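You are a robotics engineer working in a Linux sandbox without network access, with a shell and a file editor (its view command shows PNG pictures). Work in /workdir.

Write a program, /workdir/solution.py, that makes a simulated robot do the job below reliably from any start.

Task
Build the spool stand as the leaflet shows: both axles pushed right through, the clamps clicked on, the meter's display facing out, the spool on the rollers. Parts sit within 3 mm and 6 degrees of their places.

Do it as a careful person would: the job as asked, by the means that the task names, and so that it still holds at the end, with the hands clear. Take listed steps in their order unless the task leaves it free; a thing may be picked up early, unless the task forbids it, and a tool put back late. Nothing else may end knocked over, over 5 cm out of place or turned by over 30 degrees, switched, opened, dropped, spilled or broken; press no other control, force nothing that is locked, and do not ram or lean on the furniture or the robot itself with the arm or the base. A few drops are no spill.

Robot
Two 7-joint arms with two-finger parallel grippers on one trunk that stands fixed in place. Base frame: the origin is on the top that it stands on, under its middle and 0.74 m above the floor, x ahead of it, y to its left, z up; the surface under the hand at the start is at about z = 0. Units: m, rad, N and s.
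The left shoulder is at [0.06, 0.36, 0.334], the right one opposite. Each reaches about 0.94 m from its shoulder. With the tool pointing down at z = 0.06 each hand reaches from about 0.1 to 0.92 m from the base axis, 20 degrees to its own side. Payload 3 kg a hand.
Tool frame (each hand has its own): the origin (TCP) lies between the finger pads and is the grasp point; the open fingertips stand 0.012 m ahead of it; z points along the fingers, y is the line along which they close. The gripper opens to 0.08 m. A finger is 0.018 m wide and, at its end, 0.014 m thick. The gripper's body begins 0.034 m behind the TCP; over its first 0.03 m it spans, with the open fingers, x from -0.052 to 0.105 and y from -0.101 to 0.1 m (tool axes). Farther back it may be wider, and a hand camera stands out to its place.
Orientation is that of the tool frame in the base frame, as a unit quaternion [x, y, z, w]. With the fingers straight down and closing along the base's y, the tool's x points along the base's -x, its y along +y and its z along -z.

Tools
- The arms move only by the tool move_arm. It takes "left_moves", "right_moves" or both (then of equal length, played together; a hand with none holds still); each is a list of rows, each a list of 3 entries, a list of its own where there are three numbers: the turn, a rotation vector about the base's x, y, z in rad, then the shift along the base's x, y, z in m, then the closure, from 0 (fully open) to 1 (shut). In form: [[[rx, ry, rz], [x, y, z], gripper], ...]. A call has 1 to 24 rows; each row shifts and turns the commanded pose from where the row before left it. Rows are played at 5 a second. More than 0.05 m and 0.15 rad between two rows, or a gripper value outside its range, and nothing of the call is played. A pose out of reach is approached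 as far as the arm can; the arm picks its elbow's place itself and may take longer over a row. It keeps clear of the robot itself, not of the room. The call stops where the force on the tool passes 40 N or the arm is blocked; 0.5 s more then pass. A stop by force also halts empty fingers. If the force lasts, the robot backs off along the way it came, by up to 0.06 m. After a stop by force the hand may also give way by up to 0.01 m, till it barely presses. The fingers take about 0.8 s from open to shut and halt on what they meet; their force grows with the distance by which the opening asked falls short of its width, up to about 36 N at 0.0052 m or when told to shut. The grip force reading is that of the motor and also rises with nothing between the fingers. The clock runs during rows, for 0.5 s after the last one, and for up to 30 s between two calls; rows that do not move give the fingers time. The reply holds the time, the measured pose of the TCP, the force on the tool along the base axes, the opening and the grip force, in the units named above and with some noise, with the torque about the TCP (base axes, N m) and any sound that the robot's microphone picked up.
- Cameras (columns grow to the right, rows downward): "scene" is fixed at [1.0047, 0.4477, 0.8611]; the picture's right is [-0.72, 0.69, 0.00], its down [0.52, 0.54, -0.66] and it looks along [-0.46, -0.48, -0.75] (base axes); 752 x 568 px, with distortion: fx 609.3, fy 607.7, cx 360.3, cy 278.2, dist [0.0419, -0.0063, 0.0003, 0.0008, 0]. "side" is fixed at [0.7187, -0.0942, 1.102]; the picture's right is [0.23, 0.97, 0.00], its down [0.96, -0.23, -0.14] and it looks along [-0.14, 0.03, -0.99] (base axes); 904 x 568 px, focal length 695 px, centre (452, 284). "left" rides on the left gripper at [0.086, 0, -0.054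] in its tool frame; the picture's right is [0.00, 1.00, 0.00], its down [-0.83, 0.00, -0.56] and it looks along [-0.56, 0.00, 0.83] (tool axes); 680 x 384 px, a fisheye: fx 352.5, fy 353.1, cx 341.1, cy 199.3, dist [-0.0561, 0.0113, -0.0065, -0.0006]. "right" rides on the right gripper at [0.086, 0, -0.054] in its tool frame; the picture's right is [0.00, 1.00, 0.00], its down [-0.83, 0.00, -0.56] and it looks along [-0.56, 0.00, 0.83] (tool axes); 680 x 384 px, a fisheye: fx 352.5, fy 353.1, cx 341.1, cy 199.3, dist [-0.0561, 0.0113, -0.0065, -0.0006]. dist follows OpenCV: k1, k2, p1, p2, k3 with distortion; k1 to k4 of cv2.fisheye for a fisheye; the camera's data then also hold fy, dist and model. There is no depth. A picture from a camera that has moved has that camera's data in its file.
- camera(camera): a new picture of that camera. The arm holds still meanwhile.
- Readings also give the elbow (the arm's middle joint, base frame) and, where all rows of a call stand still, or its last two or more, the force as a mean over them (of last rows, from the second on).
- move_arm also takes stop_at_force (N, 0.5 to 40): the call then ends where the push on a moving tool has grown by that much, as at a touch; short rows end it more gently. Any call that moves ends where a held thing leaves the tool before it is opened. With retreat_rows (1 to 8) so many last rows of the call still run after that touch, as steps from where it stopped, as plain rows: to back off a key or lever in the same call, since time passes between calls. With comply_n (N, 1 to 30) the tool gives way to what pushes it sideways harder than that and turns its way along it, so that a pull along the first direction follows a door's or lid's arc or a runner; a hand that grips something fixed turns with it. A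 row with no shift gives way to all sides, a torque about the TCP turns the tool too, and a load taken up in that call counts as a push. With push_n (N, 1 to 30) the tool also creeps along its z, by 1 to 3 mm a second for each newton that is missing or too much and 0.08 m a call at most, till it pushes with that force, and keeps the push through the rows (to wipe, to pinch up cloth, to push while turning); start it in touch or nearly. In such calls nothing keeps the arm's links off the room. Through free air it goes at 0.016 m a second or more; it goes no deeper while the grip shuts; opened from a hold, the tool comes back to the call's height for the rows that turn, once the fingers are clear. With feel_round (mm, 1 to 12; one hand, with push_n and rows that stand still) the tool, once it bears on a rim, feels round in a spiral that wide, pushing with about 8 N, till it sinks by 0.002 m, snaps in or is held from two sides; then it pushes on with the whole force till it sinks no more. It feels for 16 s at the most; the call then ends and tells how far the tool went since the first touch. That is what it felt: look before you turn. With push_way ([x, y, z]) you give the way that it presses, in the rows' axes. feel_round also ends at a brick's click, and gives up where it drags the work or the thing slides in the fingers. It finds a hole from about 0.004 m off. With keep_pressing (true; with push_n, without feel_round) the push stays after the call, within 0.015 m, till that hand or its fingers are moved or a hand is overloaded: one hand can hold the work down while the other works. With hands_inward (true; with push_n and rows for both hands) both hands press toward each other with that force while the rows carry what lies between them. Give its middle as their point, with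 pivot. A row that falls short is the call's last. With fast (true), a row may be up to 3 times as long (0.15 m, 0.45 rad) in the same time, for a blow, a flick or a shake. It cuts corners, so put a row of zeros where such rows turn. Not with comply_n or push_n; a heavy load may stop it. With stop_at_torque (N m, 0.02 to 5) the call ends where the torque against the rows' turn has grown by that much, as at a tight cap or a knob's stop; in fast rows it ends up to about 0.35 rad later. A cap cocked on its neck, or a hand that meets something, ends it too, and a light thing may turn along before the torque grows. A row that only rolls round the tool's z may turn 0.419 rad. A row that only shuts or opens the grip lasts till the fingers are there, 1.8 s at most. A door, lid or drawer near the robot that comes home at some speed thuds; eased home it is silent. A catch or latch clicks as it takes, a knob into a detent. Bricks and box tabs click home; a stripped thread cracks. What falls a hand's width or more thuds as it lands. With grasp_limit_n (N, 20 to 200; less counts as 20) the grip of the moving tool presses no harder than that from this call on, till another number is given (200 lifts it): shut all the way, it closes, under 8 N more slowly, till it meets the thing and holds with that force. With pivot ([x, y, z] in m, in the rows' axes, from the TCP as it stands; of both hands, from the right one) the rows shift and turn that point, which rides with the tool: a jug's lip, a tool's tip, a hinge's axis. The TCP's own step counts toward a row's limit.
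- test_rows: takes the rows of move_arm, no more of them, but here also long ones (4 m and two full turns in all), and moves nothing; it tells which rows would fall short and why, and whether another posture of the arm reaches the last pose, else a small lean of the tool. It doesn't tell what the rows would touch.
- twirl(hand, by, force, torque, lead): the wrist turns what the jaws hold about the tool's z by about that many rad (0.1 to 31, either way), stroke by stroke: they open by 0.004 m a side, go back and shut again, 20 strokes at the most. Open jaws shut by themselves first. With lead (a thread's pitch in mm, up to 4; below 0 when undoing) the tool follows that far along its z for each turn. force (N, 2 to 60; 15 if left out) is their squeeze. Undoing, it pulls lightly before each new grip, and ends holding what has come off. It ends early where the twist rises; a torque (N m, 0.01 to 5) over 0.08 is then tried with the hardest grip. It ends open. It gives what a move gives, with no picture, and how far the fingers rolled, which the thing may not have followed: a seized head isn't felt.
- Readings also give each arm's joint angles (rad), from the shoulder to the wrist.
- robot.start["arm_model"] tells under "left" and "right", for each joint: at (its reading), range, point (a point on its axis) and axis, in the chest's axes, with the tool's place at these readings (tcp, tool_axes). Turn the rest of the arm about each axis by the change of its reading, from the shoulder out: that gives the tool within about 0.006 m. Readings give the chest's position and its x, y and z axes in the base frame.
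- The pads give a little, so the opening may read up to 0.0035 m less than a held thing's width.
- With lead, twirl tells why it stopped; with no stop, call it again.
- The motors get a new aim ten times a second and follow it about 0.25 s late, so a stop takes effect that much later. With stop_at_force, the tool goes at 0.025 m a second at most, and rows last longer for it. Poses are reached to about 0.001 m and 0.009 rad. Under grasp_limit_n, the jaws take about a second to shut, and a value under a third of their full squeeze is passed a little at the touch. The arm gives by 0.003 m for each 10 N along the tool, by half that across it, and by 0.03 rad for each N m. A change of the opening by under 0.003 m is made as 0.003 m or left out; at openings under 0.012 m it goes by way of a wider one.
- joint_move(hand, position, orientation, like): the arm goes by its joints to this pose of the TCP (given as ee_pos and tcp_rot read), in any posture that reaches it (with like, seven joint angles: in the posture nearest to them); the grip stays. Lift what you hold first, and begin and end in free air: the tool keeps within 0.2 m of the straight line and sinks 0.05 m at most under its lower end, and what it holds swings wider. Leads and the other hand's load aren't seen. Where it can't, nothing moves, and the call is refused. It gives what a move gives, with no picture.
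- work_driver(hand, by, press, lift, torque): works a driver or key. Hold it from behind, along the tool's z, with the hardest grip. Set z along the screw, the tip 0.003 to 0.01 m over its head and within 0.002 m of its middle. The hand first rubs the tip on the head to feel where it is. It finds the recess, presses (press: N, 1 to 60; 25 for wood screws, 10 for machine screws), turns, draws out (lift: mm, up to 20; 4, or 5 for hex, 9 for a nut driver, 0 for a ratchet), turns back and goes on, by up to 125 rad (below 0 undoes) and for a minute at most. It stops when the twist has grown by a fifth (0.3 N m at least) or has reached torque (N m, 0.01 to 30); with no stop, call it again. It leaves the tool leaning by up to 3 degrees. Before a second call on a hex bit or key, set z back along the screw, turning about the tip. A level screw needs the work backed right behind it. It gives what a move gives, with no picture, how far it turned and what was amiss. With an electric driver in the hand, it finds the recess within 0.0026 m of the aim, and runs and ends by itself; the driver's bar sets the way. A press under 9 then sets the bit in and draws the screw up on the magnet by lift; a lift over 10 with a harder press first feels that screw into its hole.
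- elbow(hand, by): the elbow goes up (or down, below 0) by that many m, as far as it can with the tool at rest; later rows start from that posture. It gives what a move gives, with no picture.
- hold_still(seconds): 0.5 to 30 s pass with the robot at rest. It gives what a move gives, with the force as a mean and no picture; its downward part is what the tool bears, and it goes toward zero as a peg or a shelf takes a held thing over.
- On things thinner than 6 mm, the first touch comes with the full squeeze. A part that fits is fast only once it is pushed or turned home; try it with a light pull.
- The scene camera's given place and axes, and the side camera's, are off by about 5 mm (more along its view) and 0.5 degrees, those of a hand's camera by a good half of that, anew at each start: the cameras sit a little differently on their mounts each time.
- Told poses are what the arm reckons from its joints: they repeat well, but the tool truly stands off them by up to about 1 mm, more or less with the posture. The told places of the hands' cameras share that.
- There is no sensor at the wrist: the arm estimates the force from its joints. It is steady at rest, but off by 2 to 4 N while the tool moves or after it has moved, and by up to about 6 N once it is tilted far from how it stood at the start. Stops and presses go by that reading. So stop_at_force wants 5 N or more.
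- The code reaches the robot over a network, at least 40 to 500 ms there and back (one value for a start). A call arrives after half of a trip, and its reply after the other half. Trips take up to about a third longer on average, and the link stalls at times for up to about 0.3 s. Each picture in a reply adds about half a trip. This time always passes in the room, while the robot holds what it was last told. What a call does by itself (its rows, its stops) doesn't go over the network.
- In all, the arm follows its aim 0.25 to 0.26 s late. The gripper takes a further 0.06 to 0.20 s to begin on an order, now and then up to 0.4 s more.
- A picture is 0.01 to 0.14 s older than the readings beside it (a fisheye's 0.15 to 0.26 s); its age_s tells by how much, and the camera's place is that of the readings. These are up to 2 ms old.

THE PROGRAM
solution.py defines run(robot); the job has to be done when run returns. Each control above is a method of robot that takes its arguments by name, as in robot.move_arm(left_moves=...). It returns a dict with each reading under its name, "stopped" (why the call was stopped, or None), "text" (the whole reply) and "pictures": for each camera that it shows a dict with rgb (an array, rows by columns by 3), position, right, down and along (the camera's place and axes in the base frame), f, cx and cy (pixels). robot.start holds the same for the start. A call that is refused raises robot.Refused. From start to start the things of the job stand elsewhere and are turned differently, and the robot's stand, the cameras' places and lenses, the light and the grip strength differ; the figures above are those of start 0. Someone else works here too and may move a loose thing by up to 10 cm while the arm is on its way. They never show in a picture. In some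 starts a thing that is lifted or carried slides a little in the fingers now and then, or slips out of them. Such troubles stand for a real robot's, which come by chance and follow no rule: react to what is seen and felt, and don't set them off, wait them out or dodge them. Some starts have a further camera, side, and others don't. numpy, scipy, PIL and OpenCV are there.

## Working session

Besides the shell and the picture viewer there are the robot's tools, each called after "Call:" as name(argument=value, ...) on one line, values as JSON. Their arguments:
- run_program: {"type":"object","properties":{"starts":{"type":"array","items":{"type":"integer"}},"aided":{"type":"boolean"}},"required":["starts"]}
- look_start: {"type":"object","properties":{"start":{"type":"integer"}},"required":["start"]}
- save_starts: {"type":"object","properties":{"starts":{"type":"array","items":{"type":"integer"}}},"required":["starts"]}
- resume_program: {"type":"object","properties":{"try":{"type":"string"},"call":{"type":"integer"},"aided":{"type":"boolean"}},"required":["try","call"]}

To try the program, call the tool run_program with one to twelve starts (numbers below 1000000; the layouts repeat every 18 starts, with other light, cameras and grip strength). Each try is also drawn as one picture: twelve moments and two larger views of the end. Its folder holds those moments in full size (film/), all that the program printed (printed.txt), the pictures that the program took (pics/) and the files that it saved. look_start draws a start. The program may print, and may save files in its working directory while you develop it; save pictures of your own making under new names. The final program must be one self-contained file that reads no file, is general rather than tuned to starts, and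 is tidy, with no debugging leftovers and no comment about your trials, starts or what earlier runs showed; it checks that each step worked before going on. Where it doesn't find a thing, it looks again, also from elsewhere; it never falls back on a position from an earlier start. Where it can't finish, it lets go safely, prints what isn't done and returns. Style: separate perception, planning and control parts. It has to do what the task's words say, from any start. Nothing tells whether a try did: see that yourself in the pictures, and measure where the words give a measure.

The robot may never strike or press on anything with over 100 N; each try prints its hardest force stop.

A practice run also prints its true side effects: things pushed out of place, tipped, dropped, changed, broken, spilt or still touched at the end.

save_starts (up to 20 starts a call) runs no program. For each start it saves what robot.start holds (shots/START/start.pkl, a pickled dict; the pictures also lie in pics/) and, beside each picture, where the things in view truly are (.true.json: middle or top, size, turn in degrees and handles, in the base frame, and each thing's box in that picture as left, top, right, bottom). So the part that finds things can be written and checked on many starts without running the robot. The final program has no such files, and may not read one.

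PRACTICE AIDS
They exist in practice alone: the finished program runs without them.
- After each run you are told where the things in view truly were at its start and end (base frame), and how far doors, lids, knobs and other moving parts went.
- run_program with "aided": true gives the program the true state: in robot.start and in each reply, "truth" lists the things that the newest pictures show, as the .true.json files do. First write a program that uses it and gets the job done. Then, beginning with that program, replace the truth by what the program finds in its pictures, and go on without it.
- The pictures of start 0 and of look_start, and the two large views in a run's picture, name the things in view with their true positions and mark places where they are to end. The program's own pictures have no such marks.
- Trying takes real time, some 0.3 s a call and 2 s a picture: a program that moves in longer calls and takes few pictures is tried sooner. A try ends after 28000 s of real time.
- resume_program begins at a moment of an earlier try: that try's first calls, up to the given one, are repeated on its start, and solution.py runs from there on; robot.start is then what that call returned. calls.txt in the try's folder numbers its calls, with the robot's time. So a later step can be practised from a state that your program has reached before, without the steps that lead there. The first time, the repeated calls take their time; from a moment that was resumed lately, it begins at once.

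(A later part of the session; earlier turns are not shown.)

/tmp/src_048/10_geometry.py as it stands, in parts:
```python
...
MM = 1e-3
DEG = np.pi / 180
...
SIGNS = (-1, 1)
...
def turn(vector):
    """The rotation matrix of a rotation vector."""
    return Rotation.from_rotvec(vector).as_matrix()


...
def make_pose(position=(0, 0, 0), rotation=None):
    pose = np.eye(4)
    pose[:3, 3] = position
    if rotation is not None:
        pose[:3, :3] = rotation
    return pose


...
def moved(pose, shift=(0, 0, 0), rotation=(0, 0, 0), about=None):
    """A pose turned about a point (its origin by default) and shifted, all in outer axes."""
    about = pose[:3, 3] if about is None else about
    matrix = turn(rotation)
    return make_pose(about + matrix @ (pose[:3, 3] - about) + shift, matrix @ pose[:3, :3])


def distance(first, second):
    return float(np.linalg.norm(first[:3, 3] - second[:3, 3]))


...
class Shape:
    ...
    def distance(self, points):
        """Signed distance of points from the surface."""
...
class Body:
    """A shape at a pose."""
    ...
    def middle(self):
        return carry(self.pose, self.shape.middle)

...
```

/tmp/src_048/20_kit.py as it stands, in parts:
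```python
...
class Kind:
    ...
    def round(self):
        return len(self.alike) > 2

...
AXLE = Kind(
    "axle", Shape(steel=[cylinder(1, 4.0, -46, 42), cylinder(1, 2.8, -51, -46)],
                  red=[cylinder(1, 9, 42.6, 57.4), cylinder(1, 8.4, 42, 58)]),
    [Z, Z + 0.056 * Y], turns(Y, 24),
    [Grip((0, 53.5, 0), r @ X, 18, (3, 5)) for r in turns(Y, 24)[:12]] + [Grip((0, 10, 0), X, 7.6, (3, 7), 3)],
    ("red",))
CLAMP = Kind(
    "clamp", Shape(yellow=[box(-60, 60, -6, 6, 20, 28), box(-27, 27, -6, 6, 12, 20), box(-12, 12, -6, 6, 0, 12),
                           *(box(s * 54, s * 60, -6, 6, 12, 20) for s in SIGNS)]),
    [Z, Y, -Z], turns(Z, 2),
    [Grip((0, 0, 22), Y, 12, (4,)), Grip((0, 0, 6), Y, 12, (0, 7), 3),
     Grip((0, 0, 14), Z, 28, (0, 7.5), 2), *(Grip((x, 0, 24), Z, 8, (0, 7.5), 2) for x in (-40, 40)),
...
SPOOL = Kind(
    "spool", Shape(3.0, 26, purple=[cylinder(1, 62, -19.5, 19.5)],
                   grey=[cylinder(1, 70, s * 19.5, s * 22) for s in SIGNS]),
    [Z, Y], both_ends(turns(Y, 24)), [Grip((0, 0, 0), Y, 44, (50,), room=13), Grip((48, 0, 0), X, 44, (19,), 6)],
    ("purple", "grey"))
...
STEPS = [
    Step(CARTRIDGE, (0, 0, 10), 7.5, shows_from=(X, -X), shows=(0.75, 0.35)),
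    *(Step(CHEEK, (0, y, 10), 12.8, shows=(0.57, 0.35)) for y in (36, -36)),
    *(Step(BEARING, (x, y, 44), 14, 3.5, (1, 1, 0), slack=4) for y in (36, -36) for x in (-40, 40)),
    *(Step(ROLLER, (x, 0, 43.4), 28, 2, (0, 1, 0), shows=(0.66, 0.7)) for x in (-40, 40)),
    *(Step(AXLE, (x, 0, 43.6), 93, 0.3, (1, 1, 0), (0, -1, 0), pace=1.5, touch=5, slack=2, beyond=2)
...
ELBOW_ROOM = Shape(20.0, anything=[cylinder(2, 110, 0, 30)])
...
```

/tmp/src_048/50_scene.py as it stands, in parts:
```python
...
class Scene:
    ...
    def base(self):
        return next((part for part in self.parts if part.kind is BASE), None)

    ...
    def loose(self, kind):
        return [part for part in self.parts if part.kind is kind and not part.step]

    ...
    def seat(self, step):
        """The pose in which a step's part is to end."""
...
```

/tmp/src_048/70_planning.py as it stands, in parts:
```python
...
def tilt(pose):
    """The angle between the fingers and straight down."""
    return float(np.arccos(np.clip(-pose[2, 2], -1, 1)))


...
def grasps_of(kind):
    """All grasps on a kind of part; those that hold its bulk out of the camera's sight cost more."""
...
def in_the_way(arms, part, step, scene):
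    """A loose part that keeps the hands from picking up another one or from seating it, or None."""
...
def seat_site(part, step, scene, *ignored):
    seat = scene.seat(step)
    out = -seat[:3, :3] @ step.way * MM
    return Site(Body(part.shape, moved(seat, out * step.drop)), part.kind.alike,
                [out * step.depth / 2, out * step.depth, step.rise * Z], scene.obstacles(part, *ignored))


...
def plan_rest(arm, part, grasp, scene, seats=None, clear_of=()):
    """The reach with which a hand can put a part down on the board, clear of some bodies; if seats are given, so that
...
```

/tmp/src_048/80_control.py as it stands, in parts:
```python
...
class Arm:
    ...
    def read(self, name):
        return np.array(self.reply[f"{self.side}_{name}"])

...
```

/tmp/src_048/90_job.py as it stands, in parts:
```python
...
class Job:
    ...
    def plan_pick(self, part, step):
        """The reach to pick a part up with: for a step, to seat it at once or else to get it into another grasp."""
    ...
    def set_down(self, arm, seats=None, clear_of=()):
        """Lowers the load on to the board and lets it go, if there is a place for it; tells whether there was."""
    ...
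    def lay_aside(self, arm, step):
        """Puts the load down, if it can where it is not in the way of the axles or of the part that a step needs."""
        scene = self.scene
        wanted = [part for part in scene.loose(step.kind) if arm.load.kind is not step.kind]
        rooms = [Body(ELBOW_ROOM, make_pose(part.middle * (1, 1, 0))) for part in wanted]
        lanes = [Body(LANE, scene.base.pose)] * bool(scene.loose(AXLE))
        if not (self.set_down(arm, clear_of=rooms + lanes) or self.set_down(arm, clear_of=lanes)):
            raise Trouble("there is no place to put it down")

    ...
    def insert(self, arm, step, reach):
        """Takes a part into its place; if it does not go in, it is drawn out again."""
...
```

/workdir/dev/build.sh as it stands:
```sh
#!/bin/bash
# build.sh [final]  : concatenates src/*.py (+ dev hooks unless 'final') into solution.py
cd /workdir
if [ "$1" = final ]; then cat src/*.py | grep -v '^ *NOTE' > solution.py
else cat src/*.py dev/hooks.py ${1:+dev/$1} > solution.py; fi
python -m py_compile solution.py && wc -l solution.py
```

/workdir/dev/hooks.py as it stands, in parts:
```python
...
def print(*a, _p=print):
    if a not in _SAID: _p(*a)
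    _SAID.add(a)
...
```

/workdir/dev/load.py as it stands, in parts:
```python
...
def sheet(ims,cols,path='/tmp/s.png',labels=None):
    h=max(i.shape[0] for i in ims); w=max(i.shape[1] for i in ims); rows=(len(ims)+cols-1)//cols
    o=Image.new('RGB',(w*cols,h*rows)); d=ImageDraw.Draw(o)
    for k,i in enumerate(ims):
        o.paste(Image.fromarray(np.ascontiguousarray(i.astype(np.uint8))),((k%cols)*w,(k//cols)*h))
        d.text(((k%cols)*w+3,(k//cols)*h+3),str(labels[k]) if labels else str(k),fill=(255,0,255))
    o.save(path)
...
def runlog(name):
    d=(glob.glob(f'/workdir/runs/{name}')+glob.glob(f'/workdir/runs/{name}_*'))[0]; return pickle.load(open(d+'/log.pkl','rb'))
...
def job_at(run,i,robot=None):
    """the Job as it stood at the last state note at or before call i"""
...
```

```bash
cd /workdir && python - <<'E'
import sys; sys.path.insert(0,'dev')
from load import *
d='runs/049_start224/pics/'
names='549_right 557_right 563_right 582_left 586_left 594_left 598_left 603_left 640_right 658_left 672_left 676_left'.split()
sheet([cv2.resize(np.array(Image.open(d+n+'.png').convert('RGB')),(510,288)) for n in names],3,labels=names)
names='683_left 687_left 717_left 721_left 728_left 741_left 768_left 772_left 779_left 792_left 860_left 868_left'.split()
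sheet([cv2.resize(np.array(Image.open(d+n+'.png').convert('RGB')),(510,288)) for n in names],3,path='/tmp/s2.png',labels=names)
E
sed -n 121,265p src/70_planning.py
```

```text
@dataclass(eq=False)
class Grasp:
    """The tool's pose in a part's frame, with its grip and with how little it is liked."""
    pose: np.ndarray
    grip: Grip
    cost: float = 0.0

    def as_measured(self, part, tool):
        """The grasp that a tool really has on a part, which the pads keep centred and square."""
        change = invert(part.pose @ self.pose) @ tool
        rotation = turn(turn_between(np.eye(4), change) * Y)
        return Grasp(self.pose @ make_pose(change[:3, 3] * (1, 0, 1), rotation), self.grip)


@lru_cache(maxsize=None)
def grasps_of(kind):
    """All grasps on a kind of part; those that hold its bulk out of the camera's sight cost more."""
    grasps = []
    for grip in kind.grips:
        for sign, spin, back in itertools.product(SIGNS, turns(Y, 24), grip.backs):
            pose = make_pose(np.array(grip.spot) * MM, turn(swing(Y, sign * grip.axis)) @ spin)
            unseen = max(0.0, -carry(invert(pose), kind.shape.middle)[0] - 15 * MM)
            grasps.append(Grasp(backed(pose, back * MM), grip, grip.cost + 0.3 * grip.backs.index(back) + 100 * unseen))
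    return grasps


class Site:
    """A part's pose among obstacles, and the shifts by which it is brought there or taken away.

    With a `twist`, the hand comes so far askew about the vertical, and its jaws turn the part as they shut.
    """

    def __init__(self, body, alike, shifts, obstacles, twist=0.0):
        self.body, self.alike, self.shifts, self.obstacles, self.twist = body, alike, shifts, obstacles, twist
        self.rooms = {}

    def room(self, tool, grip):
        """The room (mm) that open jaws can leave on each side of the part, and a cost for how tight it all is."""
        key = (tool.round(4) + 0.0).tobytes(), grip.width
        if key not in self.rooms:
            self.rooms[key] = self._room(tool, grip)
        return self.rooms[key]

    def _room(self, tool, grip):
        def keep(hands, obstacles, margin):
            return all(clearance([hand], obstacles, margin * MM) >= margin * MM for hand in hands)

        gripping, *closed = (Body(hand_shape(int(grip.width)), moved(tool, shift)) for shift in (0 * Z, *self.shifts))
        if keep([gripping, *closed], self.obstacles, -1):
            slant = ((grip.width + 18 * abs(np.sin(self.twist))) / np.cos(self.twist) - grip.width) / 2
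            for room, margin, cost in ((grip.room, 2.5, 0), (5, 1.5, 0.3), (3, 0.2, 1.5), (3, -1, 5)):
                room += slant
                opened = (Body(hand_shape(opening_for(grip.width, room)), backed(tool, by)) for by in (0, 0.015, 0.04))
                if keep(opened, [self.body, *self.obstacles], margin):
                    return room, cost + sum(1.5 * (not keep(closed, self.obstacles, gap)) for gap in (0.5, 2))
        return 0, np.inf

    def reaches(self, arms, grasps):
        """The ways in which the arms can reach grasps on the part, as upright as its like poses allow."""
        poses = np.array([self.body.pose @ make_pose(rotation=alike) for alike in self.alike])
        tools = poses @ np.array([grasp.pose for grasp in grasps])[:, None]
        tools[..., :3, :3] = turn(self.twist * Z) @ tools[..., :3, :3]
        downs = -tools[..., 2, 2]
        which, like = np.nonzero((downs > np.cos(64 * DEG)) & (downs > downs.max(1, keepdims=True) - 0.04))
        tools, reaches = tools[which, like], []
        _, first, same = np.unique(tools.round(4).reshape(-1, 16) + 0.0, True, True, axis=0)
        for arm in arms if len(tools) else ():
            postures, strains = arm.chain.postures(tools[first], self.obstacles)
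            costs = (strains + 0.05 * np.abs(postures - arm.joints).sum(1))[same.ravel()]
            reaches += [Reach(arm, grasps[k], tool, cost + 3 * tilt(tool) ** 2 + 4 * abs(self.twist), self)
                        for k, tool, cost in zip(which, tools, costs) if np.isfinite(cost)]
        return reaches


def opening_for(width, room):
    return int(min(width + 2 * room, WIDEST))


@dataclass(eq=False)
class Reach:
    """An arm's tool at a grasp on a part."""
    arm: "Arm"
    grasp: Grasp
    tool: np.ndarray
    cost: float
    site: Site

    @property
    def opening(self):
        return opening_for(self.grasp.grip.width, self.site.room(self.tool, self.grasp.grip)[0])

    def raised(self, by):
        """The same reach with the part so much higher."""
        body = Body(self.site.body.shape, moved(self.site.body.pose, by * Z))
        site = Site(body, self.site.alike, self.site.shifts, self.site.obstacles)
        return replace(self, tool=moved(self.tool, by * Z), site=site)

    @property
    def tightness(self):
        return self.site.room(self.tool, self.grasp.grip)[1] if self.site else 0.0


def pick_reaches(arms, part, scene, *ignored):
    """The ways to pick a part up, askew if there is no room otherwise, and unlike those that have missed it."""
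    def failures(reach):
        return sum(np.exp(-distance(reach.tool, tool) / 0.012 - angle(reach.tool, tool) / 3) for tool in part.missed)

    reaches, obstacles = [], scene.obstacles(part, *ignored)
    for twist in np.array([0, -25, 25, -50, 50]) * DEG:
        site = Site(part, [np.eye(3)], [scene.way_out(part)], obstacles, twist)
        reaches += [replace(reach, cost=reach.cost + 2 * failures(reach))
                    for reach in site.reaches(arms, grasps_of(part.kind)) if failures(reach) < 1.5]
        if twist >= 0 and len(part.missed) < 2 and (best := easiest(reaches)) and best.tightness < 5:
            break
    return reaches


def in_the_way(arms, part, step, scene):
    """A loose part that keeps the hands from picking up another one or from seating it, or None."""
    others = [other for other in scene.parts if not other.step and other not in (part, scene.base)]
    if seat_reaches(arms, part, step, scene):
        place, ways = part.middle, lambda other: pick_reaches(arms, part, scene, other)
    else:
        place, ways = scene.seat(step)[:3, 3], lambda other: seat_reaches(arms, part, step, scene, other)
    others = sorted(others, key=lambda other: np.linalg.norm(other.middle - place))[:4]
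    return next((other for other in others if easiest(ways(other))), None)


def open_tracks(part, scene, tried):
    """A level shift for each way in which a part could be pushed, with a cost for the room that it then lacks."""
    others = scene.bodies(part)
    wedged = min(part.gap(others, 0.03), 0) - 1.5 * MM
    for way in (yaw @ scene.board[:3, 0] for yaw in turns(Z, 12)):
        gains = []
        for far in np.arange(1, 6) * 0.01:
            body = Body(part.shape, moved(part.pose, far * way))
            gap = body.gap(others, 0.03)
            if gap < wedged or not covers(BENCH, scene.board, body.middle + 0.04 * way):
                break
            gains.append((200 * gap + 20 * far, far))
        if gains[2:]:
            gain, far = max(gains[2:])
            yield 3 * sum(max(0.0, way @ unit(shift)) for shift in tried) - gain, far * way
```

View /tmp/s.png

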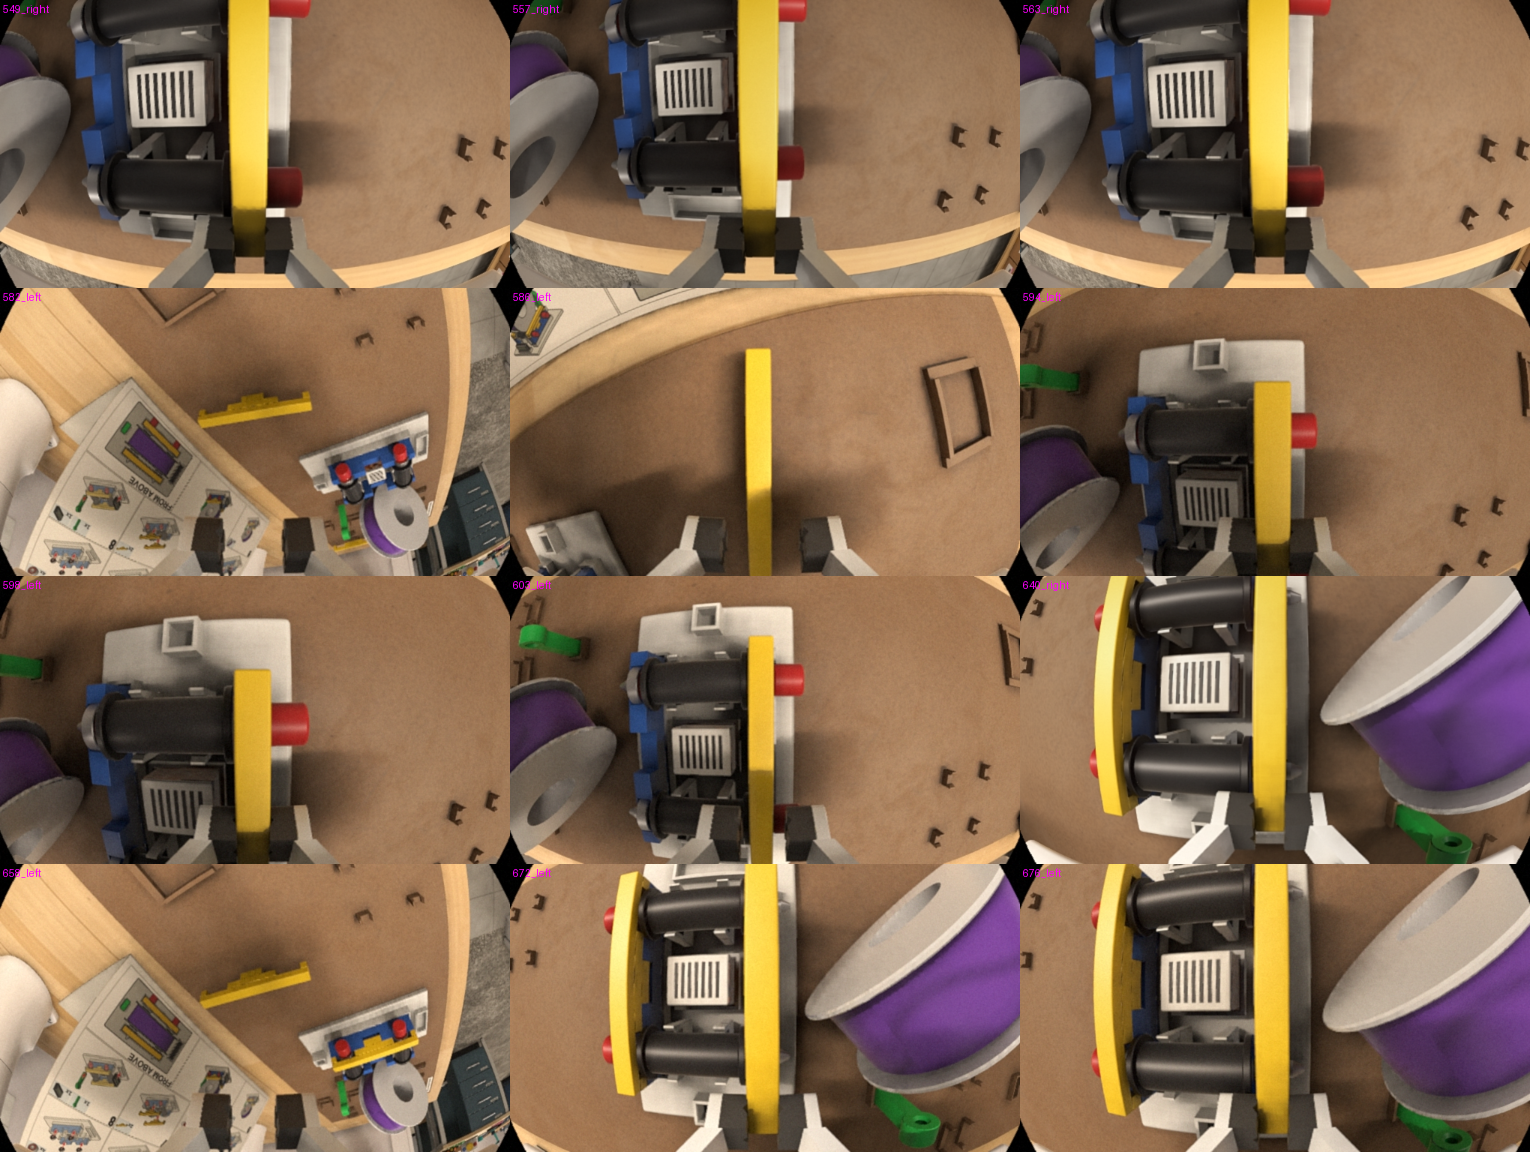

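View /tmp/s2.png

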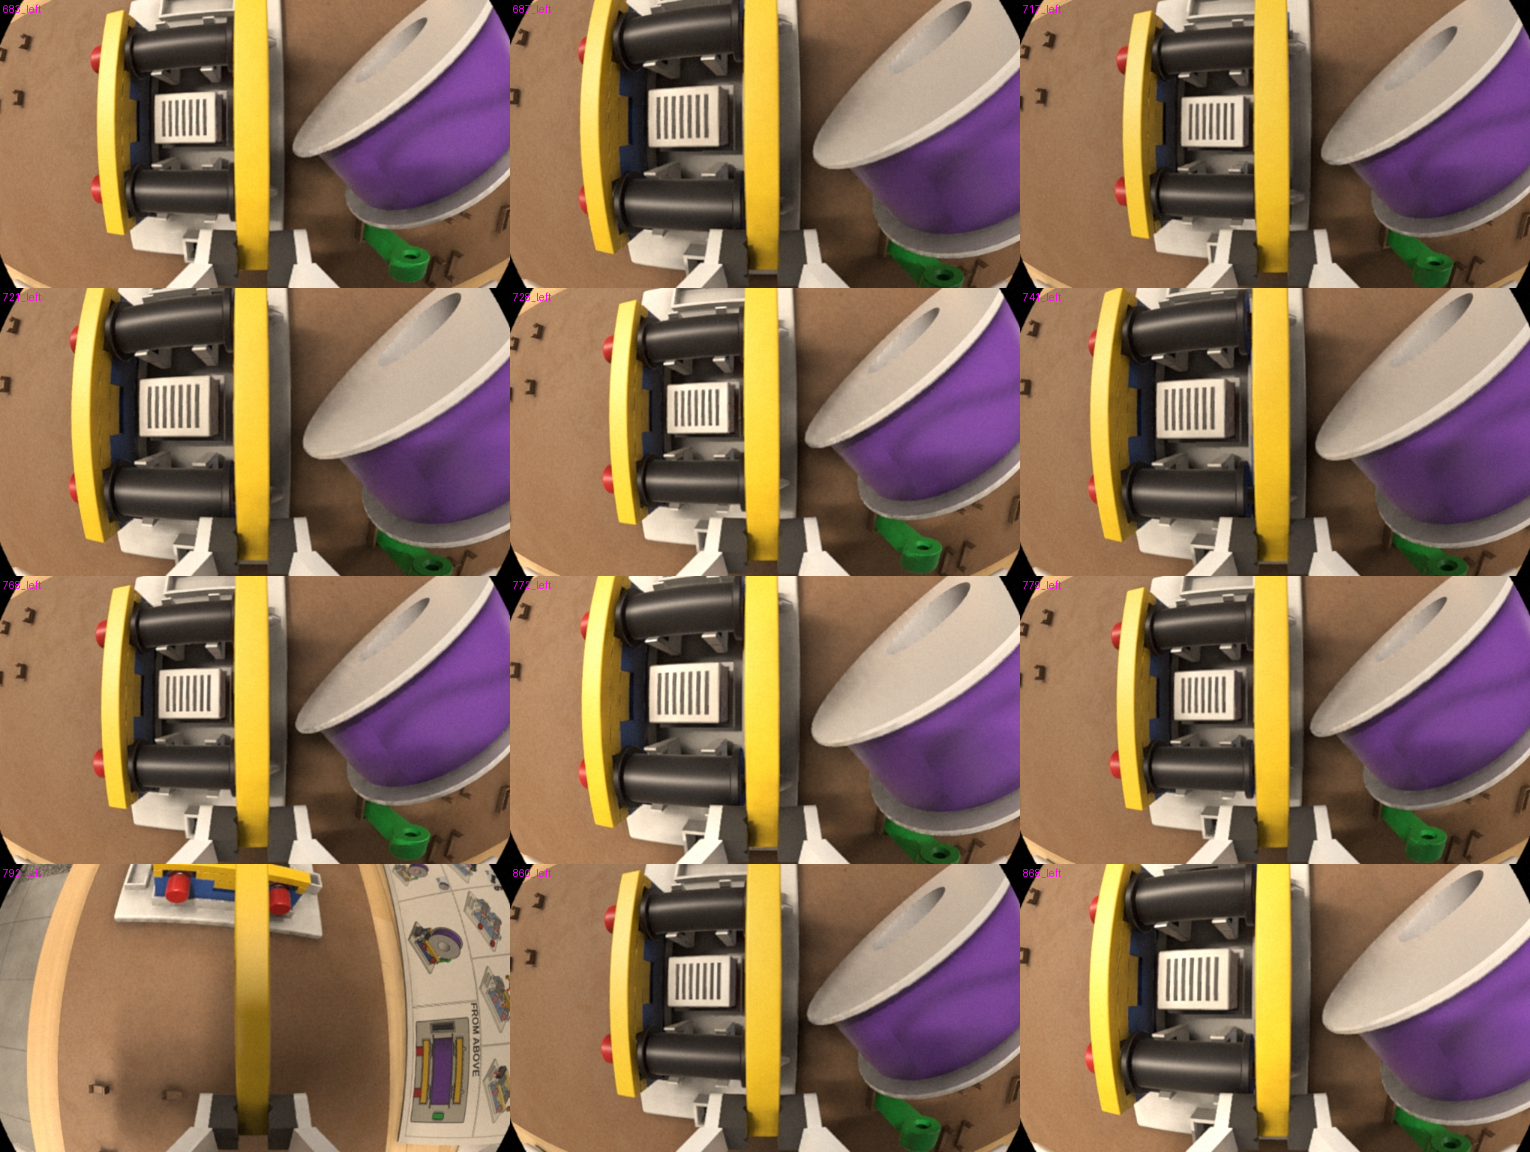

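```bash
cd /workdir && sed -n 298,448p src/70_planning.py; sed -n 172,200p src/20_kit.py
```

```text
    if option := cheapest(options, blocked):
        tool = start(*option)
        return arms[np.argmin(strains(tool))], tool, option[0]
    return None


def seat_site(part, step, scene, *ignored):
    seat = scene.seat(step)
    out = -seat[:3, :3] @ step.way * MM
    return Site(Body(part.shape, moved(seat, out * step.drop)), part.kind.alike,
                [out * step.depth / 2, out * step.depth, step.rise * Z], scene.obstacles(part, *ignored))


def seat_reaches(arms, part, step, scene, *ignored):
    """The ways in which the arms can seat a part; those that give the camera a flat view of the stand cost more."""
    reaches = seat_site(part, step, scene, *ignored).reaches(arms, grasps_of(part.kind))
    for reach in reaches:
        reach.cost += 6 * max(0.0, np.cos(32 * DEG) + reach.tool[2, :3] @ SIGHT)
    return [reach for reach in reaches if np.isfinite(reach.tightness)]


def easiest(reaches):
    """The reach that costs least among those that have room, or None."""
    return cheapest([(reach.grasp.cost + reach.cost, reach) for reach in reaches], lambda reach: reach.tightness)


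def plan_direct(picks, seats):
    """A reach to pick a part up with, with which the same hand can also seat it."""
    seats_by_grasp = {}
    for seat in seats:
        seats_by_grasp.setdefault((seat.arm, seat.grasp), []).append(seat)
    options = [(pick.grasp.cost + pick.cost + seat.cost, (pick, seat))
               for pick in picks for seat in seats_by_grasp.get((pick.arm, pick.grasp), ())]
    pair = cheapest(options, lambda pair: np.inf if np.isinf(pair[0].tightness) else sum(r.tightness for r in pair))
    return pair and pair[0]


def plan_seat(arm, step, scene):
    """The reach with which a hand can seat the part that it holds; once over the place, it keeps to its choice."""
    reaches = seat_site(arm.load, step, scene).reaches([arm], [arm.grasp])
    for reach in reaches:
        reach.cost -= 3 * (distance(reach.tool, arm.pose) < 0.06 and angle(reach.tool, arm.pose) < 5 * DEG)
    return easiest(reaches)


def free_spots(part, scene, bodies, count):
    """Places on the board, well apart, with room round them and near a part but not where it was put before."""
    grid = flat_grid(np.linspace(-0.08, 0.08, 5), np.linspace(-0.36, 0.36, 37), 0.015)
    spots = carry(scene.board, grid.reshape(-1, 3))
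    free = np.min([body.shape.distance(carry(invert(body.pose), spots)) for body in bodies], axis=0)
    costs = 1.2 * np.linalg.norm(spots - part.middle, axis=1) - 40 * np.minimum(free, part.shape.radius + 0.05)
    costs += sum(np.linalg.norm((spots - rest)[:, :2], axis=1) < 0.05 for rest in part.rests)
    for _ in range(count):
        spot = spots[costs.argmin()]
        yield costs.min(), spot
        costs[np.linalg.norm(spots - spot, axis=1) < 0.05] = np.inf


def plan_rest(arm, part, grasp, scene, seats=None, clear_of=()):
    """The reach with which a hand can put a part down on the board, clear of some bodies; if seats are given, so that
    it can be taken to one of them."""
    @lru_cache(maxsize=None)
    def serves(site):
        arms, grasps = (list(dict.fromkeys(column)) for column in zip(*((seat.arm, seat.grasp) for seat in seats)))
        return bool(plan_direct(site.reaches(arms, grasps), seats))

    def hindrance(option):
        reach, site = option
        return reach.tightness if seats is None or np.isinf(reach.tightness) or seats and serves(site) else np.inf

    obstacles, others, options = scene.obstacles(part), [*scene.bodies(part), *clear_of], []
    for (cost, spot), up in itertools.product(free_spots(part, scene, others, 4), part.kind.rests):
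        bodies = [Body(part.shape, pose) for pose in resting_poses(part.kind, spot, BOARD_TOP, [up])]
        reaches = [reach for body in bodies if body.gap(others, 8 * MM) >= 8 * MM
                   for reach in Site(body, part.kind.alike, [0.02 * Z], obstacles).reaches([arm], [grasp])]
        options += [(cost + fall + reach.cost, (reach.raised(fall * MM), reach.site))
                    for reach in sorted(reaches, key=lambda reach: reach.cost)[:20] for fall in (1, 5, 15)]
    option = cheapest(options, hindrance)
    return option and option[0]


def plan_by_board(picks, seats, part, scene):
    """A reach to pick a part up with, to put it down again in a way in which it can be taken to its seat."""
    def stands(pick):
        return min((alike @ pick.grasp.pose[:3, 2])[2] for alike in part.kind.alike) < -0.6

    picks = sorted(filter(stands, picks), key=lambda pick: pick.grasp.cost + pick.cost)
    picks = itertools.islice((pick for pick in picks if pick.tightness < 2), 4)
    return next((pick for pick in picks if plan_rest(pick.arm, part, pick.grasp, scene, seats)), None)


@lru_cache(maxsize=None)
def hands_fit(offset, first_width, second_width):
    """Whether two hands, one at an offset from the other, can pass a part; only their fingers may come close."""
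    hands = (np.eye(4), first_width), (np.reshape(offset, (4, 4)), second_width)
    for by, margin in ((0.0, 1.5 * MM), (0.012, 1.5 * MM), (0.04, 8 * MM)):
        for (still, held), (moving, width) in (hands, hands[::-1]):
            coming = Body(hand_shape(opening_for(width, 6)), backed(moving, by))
            if Body(hand_shape(int(held)), still).gap([coming], margin) < margin:
                return False
    return Body(HAND_BODY, np.eye(4)).gap([Body(HAND_BODY, hands[1][0])], 8 * MM) >= 8 * MM


def plan_meeting(giver, giving, taker, taking, shape, scene):
    """The pose, low over a free piece of the board, in which a part can be handed over; None if there is none."""
    left, right = (grasp.pose[:3, 2] for grasp in (giving, taking)[::1 if giver.side == "left" else -1])
    upright = turn(swing(unit(right - left), Y))
    obstacles = scene.obstacles()
    spots = carry(scene.board, [(0.02, y, z) for y in (-0.22, -0.14, 0, 0.14, 0.22) for z in (0.12, 0.16, 0.21)])
    risks = [15 * spot[2] + sum(3 if part is scene.base else 0.4 for part in scene.parts if not part.held
                                and part.gap_to_points(spot[None] * (1, 1, 0), 1) < 0.05) for spot in spots]
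    rotations = [turn(yaw * DEG * Z) @ roll @ upright for yaw in (-30, 0, 30) for roll in turns(Y, 12)]
    poses = np.array([make_pose(spot - r @ shape.middle, r) for spot in spots for r in rotations])
    costs = np.repeat(risks, len(rotations))
    hands = [(arm, backed(grasp.pose, by)) for arm, grasp in ((giver, giving), (taker, taking)) for by in (0, 0.12)]
    for arm, tool in hands:
        tools = poses @ tool
        worth = np.isfinite(costs) & (tools[:, 2, 2] < 0.15)
        costs[~worth] = np.inf
        if worth.any():
            costs[worth] += arm.chain.postures(tools[worth], obstacles)[1]

    def blocked(pose):
        bodies = [Body(hand_shape(WIDEST), pose @ tool) for _, tool in hands]
        return np.inf if clearance([Body(shape, pose), *bodies], obstacles, 0.02) < 0.02 else 0

    return cheapest([pair for pair in zip(costs, poses) if np.isfinite(pair[0])], blocked, 150)


def plan_handover(picks, seats, shape, scene):
    """A reach to pick a part up with, one of the other arm to seat it with, and the pose to pass it in; or None."""
    def fitting(reaches):
        best = {}
        for reach in sorted(reaches, key=lambda reach: reach.grasp.cost + reach.cost):
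            if (reach.arm, reach.grasp) not in best and np.isfinite(reach.tightness):
                best[reach.arm, reach.grasp] = reach
        return [(reach.grasp.cost + reach.cost + reach.tightness, reach) for reach in best.values()]

    options = []
    for (first, pick), (second, seat) in itertools.product(fitting(picks), fitting(seats)):
        offset = invert(pick.grasp.pose) @ seat.grasp.pose
        if pick.arm is not seat.arm and offset[2, 2] < 0.3:
            cost = first + second + abs(offset[2, 2] + 0.5) - 20 * np.linalg.norm(offset[:3, 3])
            options.append((cost, tuple(offset.round(5).flat), pick, seat))
    fits = ((pick, seat) for _, offset, pick, seat in sorted(options, key=lambda option: option[0])
            if hands_fit(offset, pick.grasp.grip.width, seat.grasp.grip.width))
    for pick, seat in itertools.islice(fits, 12):
        meeting = plan_meeting(pick.arm, pick.grasp, seat.arm, seat.grasp, shape, scene)
        if meeting is not None:
            return pick, seat, meeting
    return None
]

# The ground beside the stand that the axles are pushed in over, in the base's frame, and that which a hand needs
# round a part to pick it up.
LANE = Shape(20.0, anything=[box(-70, 70, 57, 180, 0, 20)])
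ELBOW_ROOM = Shape(20.0, anything=[cylinder(2, 110, 0, 30)])

# The leaflet lies on a wedge and leans back by 30 degrees; it is found by the figure at its lower right.
SHEET = Shape(10.0, anything=[box(-3, 0, -210, 210, 0, 297)])
LEAFLET = Shape(10.0, anything=[box(-back, 0, -211, 211, low, 297) for back, low in ((25, 0), (65, 25), (128, 55))])
FIGURE = Kind("leaflet", Shape(purple=[box(-1, 0, 90, 163, 32, 56)], grey=[box(-1, 0, 50, 203, 0, 7)],
                               yellow=[box(-1, 0, 90, 163, z, z + 8) for z in (19, 61)]),
              [X + 1.732 * Z], [np.eye(3)])

# The kit board, its label, the wall at the end of the bench with its bins, and the bench's top, in the board's frame.
BOARD = Shape(8.0, anything=[box(-160, 160, -440, 440, 0, 8)])
BOARD_TOP, PLATE_TOP = 8 * MM, 10 * MM
LABEL = Shape(10.0, steel=[box(128, 156, -425, -295, 7, 8)])
WALL = Shape(40.0, anything=[box(-700, 90, -760, -605, 0, 1000), box(-700, -90, -605, -510, 398, 530)])
BENCH = Shape(100.0, anything=[box(-300, 204, -595, 590, -30, 0)])


def forks(ys, inner, seat, top):
    """Forks that a rod lies in."""
    return [box(x0, x1, y - 2.5, y + 2.5, 8, z) for y in ys
            for x0, x1, z in ((-inner - 3, -inner, top), (-inner, inner, seat), (inner, inner + 3, top))]


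# The board's cradles: the kind that they hold, their shape, and the places (mm) of the parts in them.
```

```bash
cd /workdir && export OMP_NUM_THREADS=1 && sed -n 1,45p src/20_kit.py && sed -n 128,160p src/20_kit.py
```

```text
# ---------------------------------------------------------------------------------------------
# The kit, the bench and the hand
# ---------------------------------------------------------------------------------------------

@dataclass
class Grip:
    """Where a part may be pinched: a spot (mm), the closing axis, the width there, how far the TCP may stay
    behind the spot, how little the grip is liked, and the room that the open jaws leave on each side."""
    spot: tuple
    axis: np.ndarray
    width: float
    backs: tuple
    cost: float = 0.0
    room: float = 9.0


@dataclass(eq=False)
class Kind:
    """A kind of part, whose frame is parallel to the base's when it is seated.

    It can lie with any of `rests` up, looks and fits the same under the rotations `alike`, and is
    looked for by the colours in `tells`, or else by the first of its colours.
    """
    name: str
    shape: Shape
    rests: list
    alike: list
    grips: list = ()
    tells: tuple = ()

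    @property
    def round(self):
        return len(self.alike) > 2

    @cached_property
    def mark(self):
        """The piece of it that it is looked for by."""
        return Shape(**{colour: self.shape.by_colour[colour] for colour in self.tells or self.shape.colours[:1]})


def turns(axis, count):
    return [turn(axis * 2 * np.pi * k / count) for k in range(count)]

KINDS = (SPOOL, BASE, CHEEK, CLAMP, GUIDE, AXLE, CARTRIDGE, ROLLER, METER, BEARING)


@dataclass(eq=False)
class Step:
    """A step of the leaflet: a part's place in the base's frame (mm) and how it goes in.

    It goes in along `way` at `pace` mm a row, and is guided over the last `depth` mm. It is let go `drop` mm
    short of its place, or up to `slack` mm earlier if it meets a force of `touch` N; one that has to bear on a stop
    is pushed up to `beyond` mm further, and one that `clicks` is pressed home. `follows` marks the axes along which
    the place moves with the cheeks, which have play in their slots. It is best checked from the sides in `shows_from`;
    in its place it shows at least the share of its edges and the agreement in colours that `shows` gives.
    """
    kind: Kind
    place: tuple
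    depth: float
    drop: float = 0.5
    follows: tuple = (0, 0, 0)
    way: tuple = (0, 0, -1)
    clicks: bool = False
    pace: float = 2.0
    touch: float = 8.0
    slack: float = 3.2
    beyond: float = 0.0
    shows_from: tuple = ()
    shows: tuple = (0.68, 0.35)

    @property
    def rise(self):
        """How far over its place the part is held to be seen together with the stand."""
        return (min(self.depth, 28) + 12) * MM
```

```bash
cd /workdir && export OMP_NUM_THREADS=1 && python - <<'E'
def sub(p,old,new):
    s=open(p).read(); assert s.count(old)==1,(p,old,s.count(old)); open(p,'w').write(s.replace(old,new))
sub('src/20_kit.py','''        return (min(self.depth, 28) + 12) * MM
''','''        return (min(self.depth, 28) + 12) * MM

    def allows(self, grip):
        """Whether the part can be seated in a grip: one that clicks has to be pressed over its middle."""
        return not self.clicks or grip.spot[0] == 0
''')
sub('src/70_planning.py','''    reaches = seat_site(part, step, scene, *ignored).reaches(arms, grasps_of(part.kind))
''','''    grasps = [grasp for grasp in grasps_of(part.kind) if step.allows(grasp.grip)]
    reaches = seat_site(part, step, scene, *ignored).reaches(arms, grasps)
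''')
sub('src/70_planning.py','''    reaches = seat_site(arm.load, step, scene).reaches([arm], [arm.grasp])
''','''    reaches = seat_site(arm.load, step, scene).reaches([arm], [arm.grasp]) if step.allows(arm.grasp.grip) else []
''')
sub('src/90_job.py','''        """Puts the load down, if it can where it is not in the way of the axles or of the part that a step needs."""
''','''        """Puts the load down, if it can where it is not in the way: of the axles, of the part that a step needs, and
        of the work on the stand."""
''')
sub('src/90_job.py','''        if not (self.set_down(arm, clear_of=rooms + lanes) or self.set_down(arm, clear_of=lanes)):
''','''        stand = [Body(ELBOW_ROOM, scene.base.pose @ make_pose(side * 36 * MM * Y)) for side in SIGNS]
        if not any(self.set_down(arm, clear_of=kept) for kept in (lanes + rooms + stand, lanes + rooms, lanes)):
''')
E
cat > /tmp/b3.py <<'E'
import sys; sys.path.insert(0,'/workdir/dev')
from load import *
def NOTE(*a): pass
run='045_start208'
log,notes=runlog(run)
def at(k):  # state when step k is about to begin
    i=[n[0] for n in notes if n[1]=='state' and n[4]==k-1][-1]; return job_at(run,i)[0]
for k in (11,12):
    job=at(k); s=job.scene; step=STEPS[k]
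    sp=s.loose(SPOOL)[0]; cl=min(s.loose(CLAMP),key=lambda p:distance(p.pose,s.seat(step)))
    r=job.plan_pick(cl,step); print(k,'normal',r.arm.side,r.grasp.grip.spot)
    for yaw in (-45,45,0):
        sp.pose=make_pose((0.518,-0.13,0.078),turn(yaw*DEG*Z))
        t=time.time(); r=job.plan_pick(cl,step); print(k,yaw,r and (r.arm.side,r.grasp.grip.spot,tilt(r.tool)/DEG),round(time.time()-t,1))
        if not r:
            o=in_the_way(job.arms,cl,step,s); print('  in the way',o and o.kind.name)
            r=job.plan_pick(o,step); print('  pick',r and r.arm.side)
            arm=r.arm; arm.load,arm.grasp=o,r.grasp; o.held=True
            def sd(arm,seats=None,clear_of=()):
                q=plan_rest(arm,arm.load,arm.grasp,s,seats,clear_of); print('  rest',len(clear_of),q and q.site.body.middle); return bool(q)
            job.set_down=sd; job.lay_aside(arm,step); arm.load=None; o.held=False
for k in (9,10):
    job=at(k); s=job.scene; step=STEPS[k]; o=s.loose(SPOOL)[0]
    s.loose(AXLE)[0].pose=moved(s.loose(AXLE)[0].pose,(-0.07,0,0))
    r=job.plan_pick(o,step); arm=r.arm; arm.load,arm.grasp=o,r.grasp; o.held=True; o.pose=moved(o.pose,0.05*Z)
    def sd(arm,seats=None,clear_of=()):
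        t=time.time(); q=plan_rest(arm,arm.load,arm.grasp,s,seats,clear_of); print(k,'rest',len(clear_of),q and q.site.body.middle,round(time.time()-t,1)); return bool(q)
    job.set_down=sd; job.lay_aside(arm,step)
E
python /tmp/b3.py
```

```text
11 normal right (0, 0, 22)
11 -45 ('right', (0, 0, 22), 29.9935815947721) 1.0
11 45 ('right', (0, 0, 22), 0.018273157347399534) 1.1
11 0 ('right', (0, 0, 22), 14.993586705702315) 1.4
12 normal right (0, 0, 22)
12 -45 None 0.3
  in the way spool
  pick left
  rest 3 [0.56 0.35 0.08]
12 45 None 0.4
  in the way spool
  pick right
  rest 3 [0.4  0.19 0.08]
12 0 None 0.4
  in the way spool
  pick right
  rest 3 [0.4  0.19 0.08]
9 rest 5 [ 0.4  -0.29  0.08] 0.1
10 rest 4 [ 0.4  -0.29  0.08] 0.1
```

```bash
cd /workdir && dev/build.sh final && awk 'length>120' solution.py | wc -l; cp solution.py /tmp/final_050.py; rm -rf /tmp/src_050; cp -r src /tmp/src_050
```

```text
2464 solution.py
0
```

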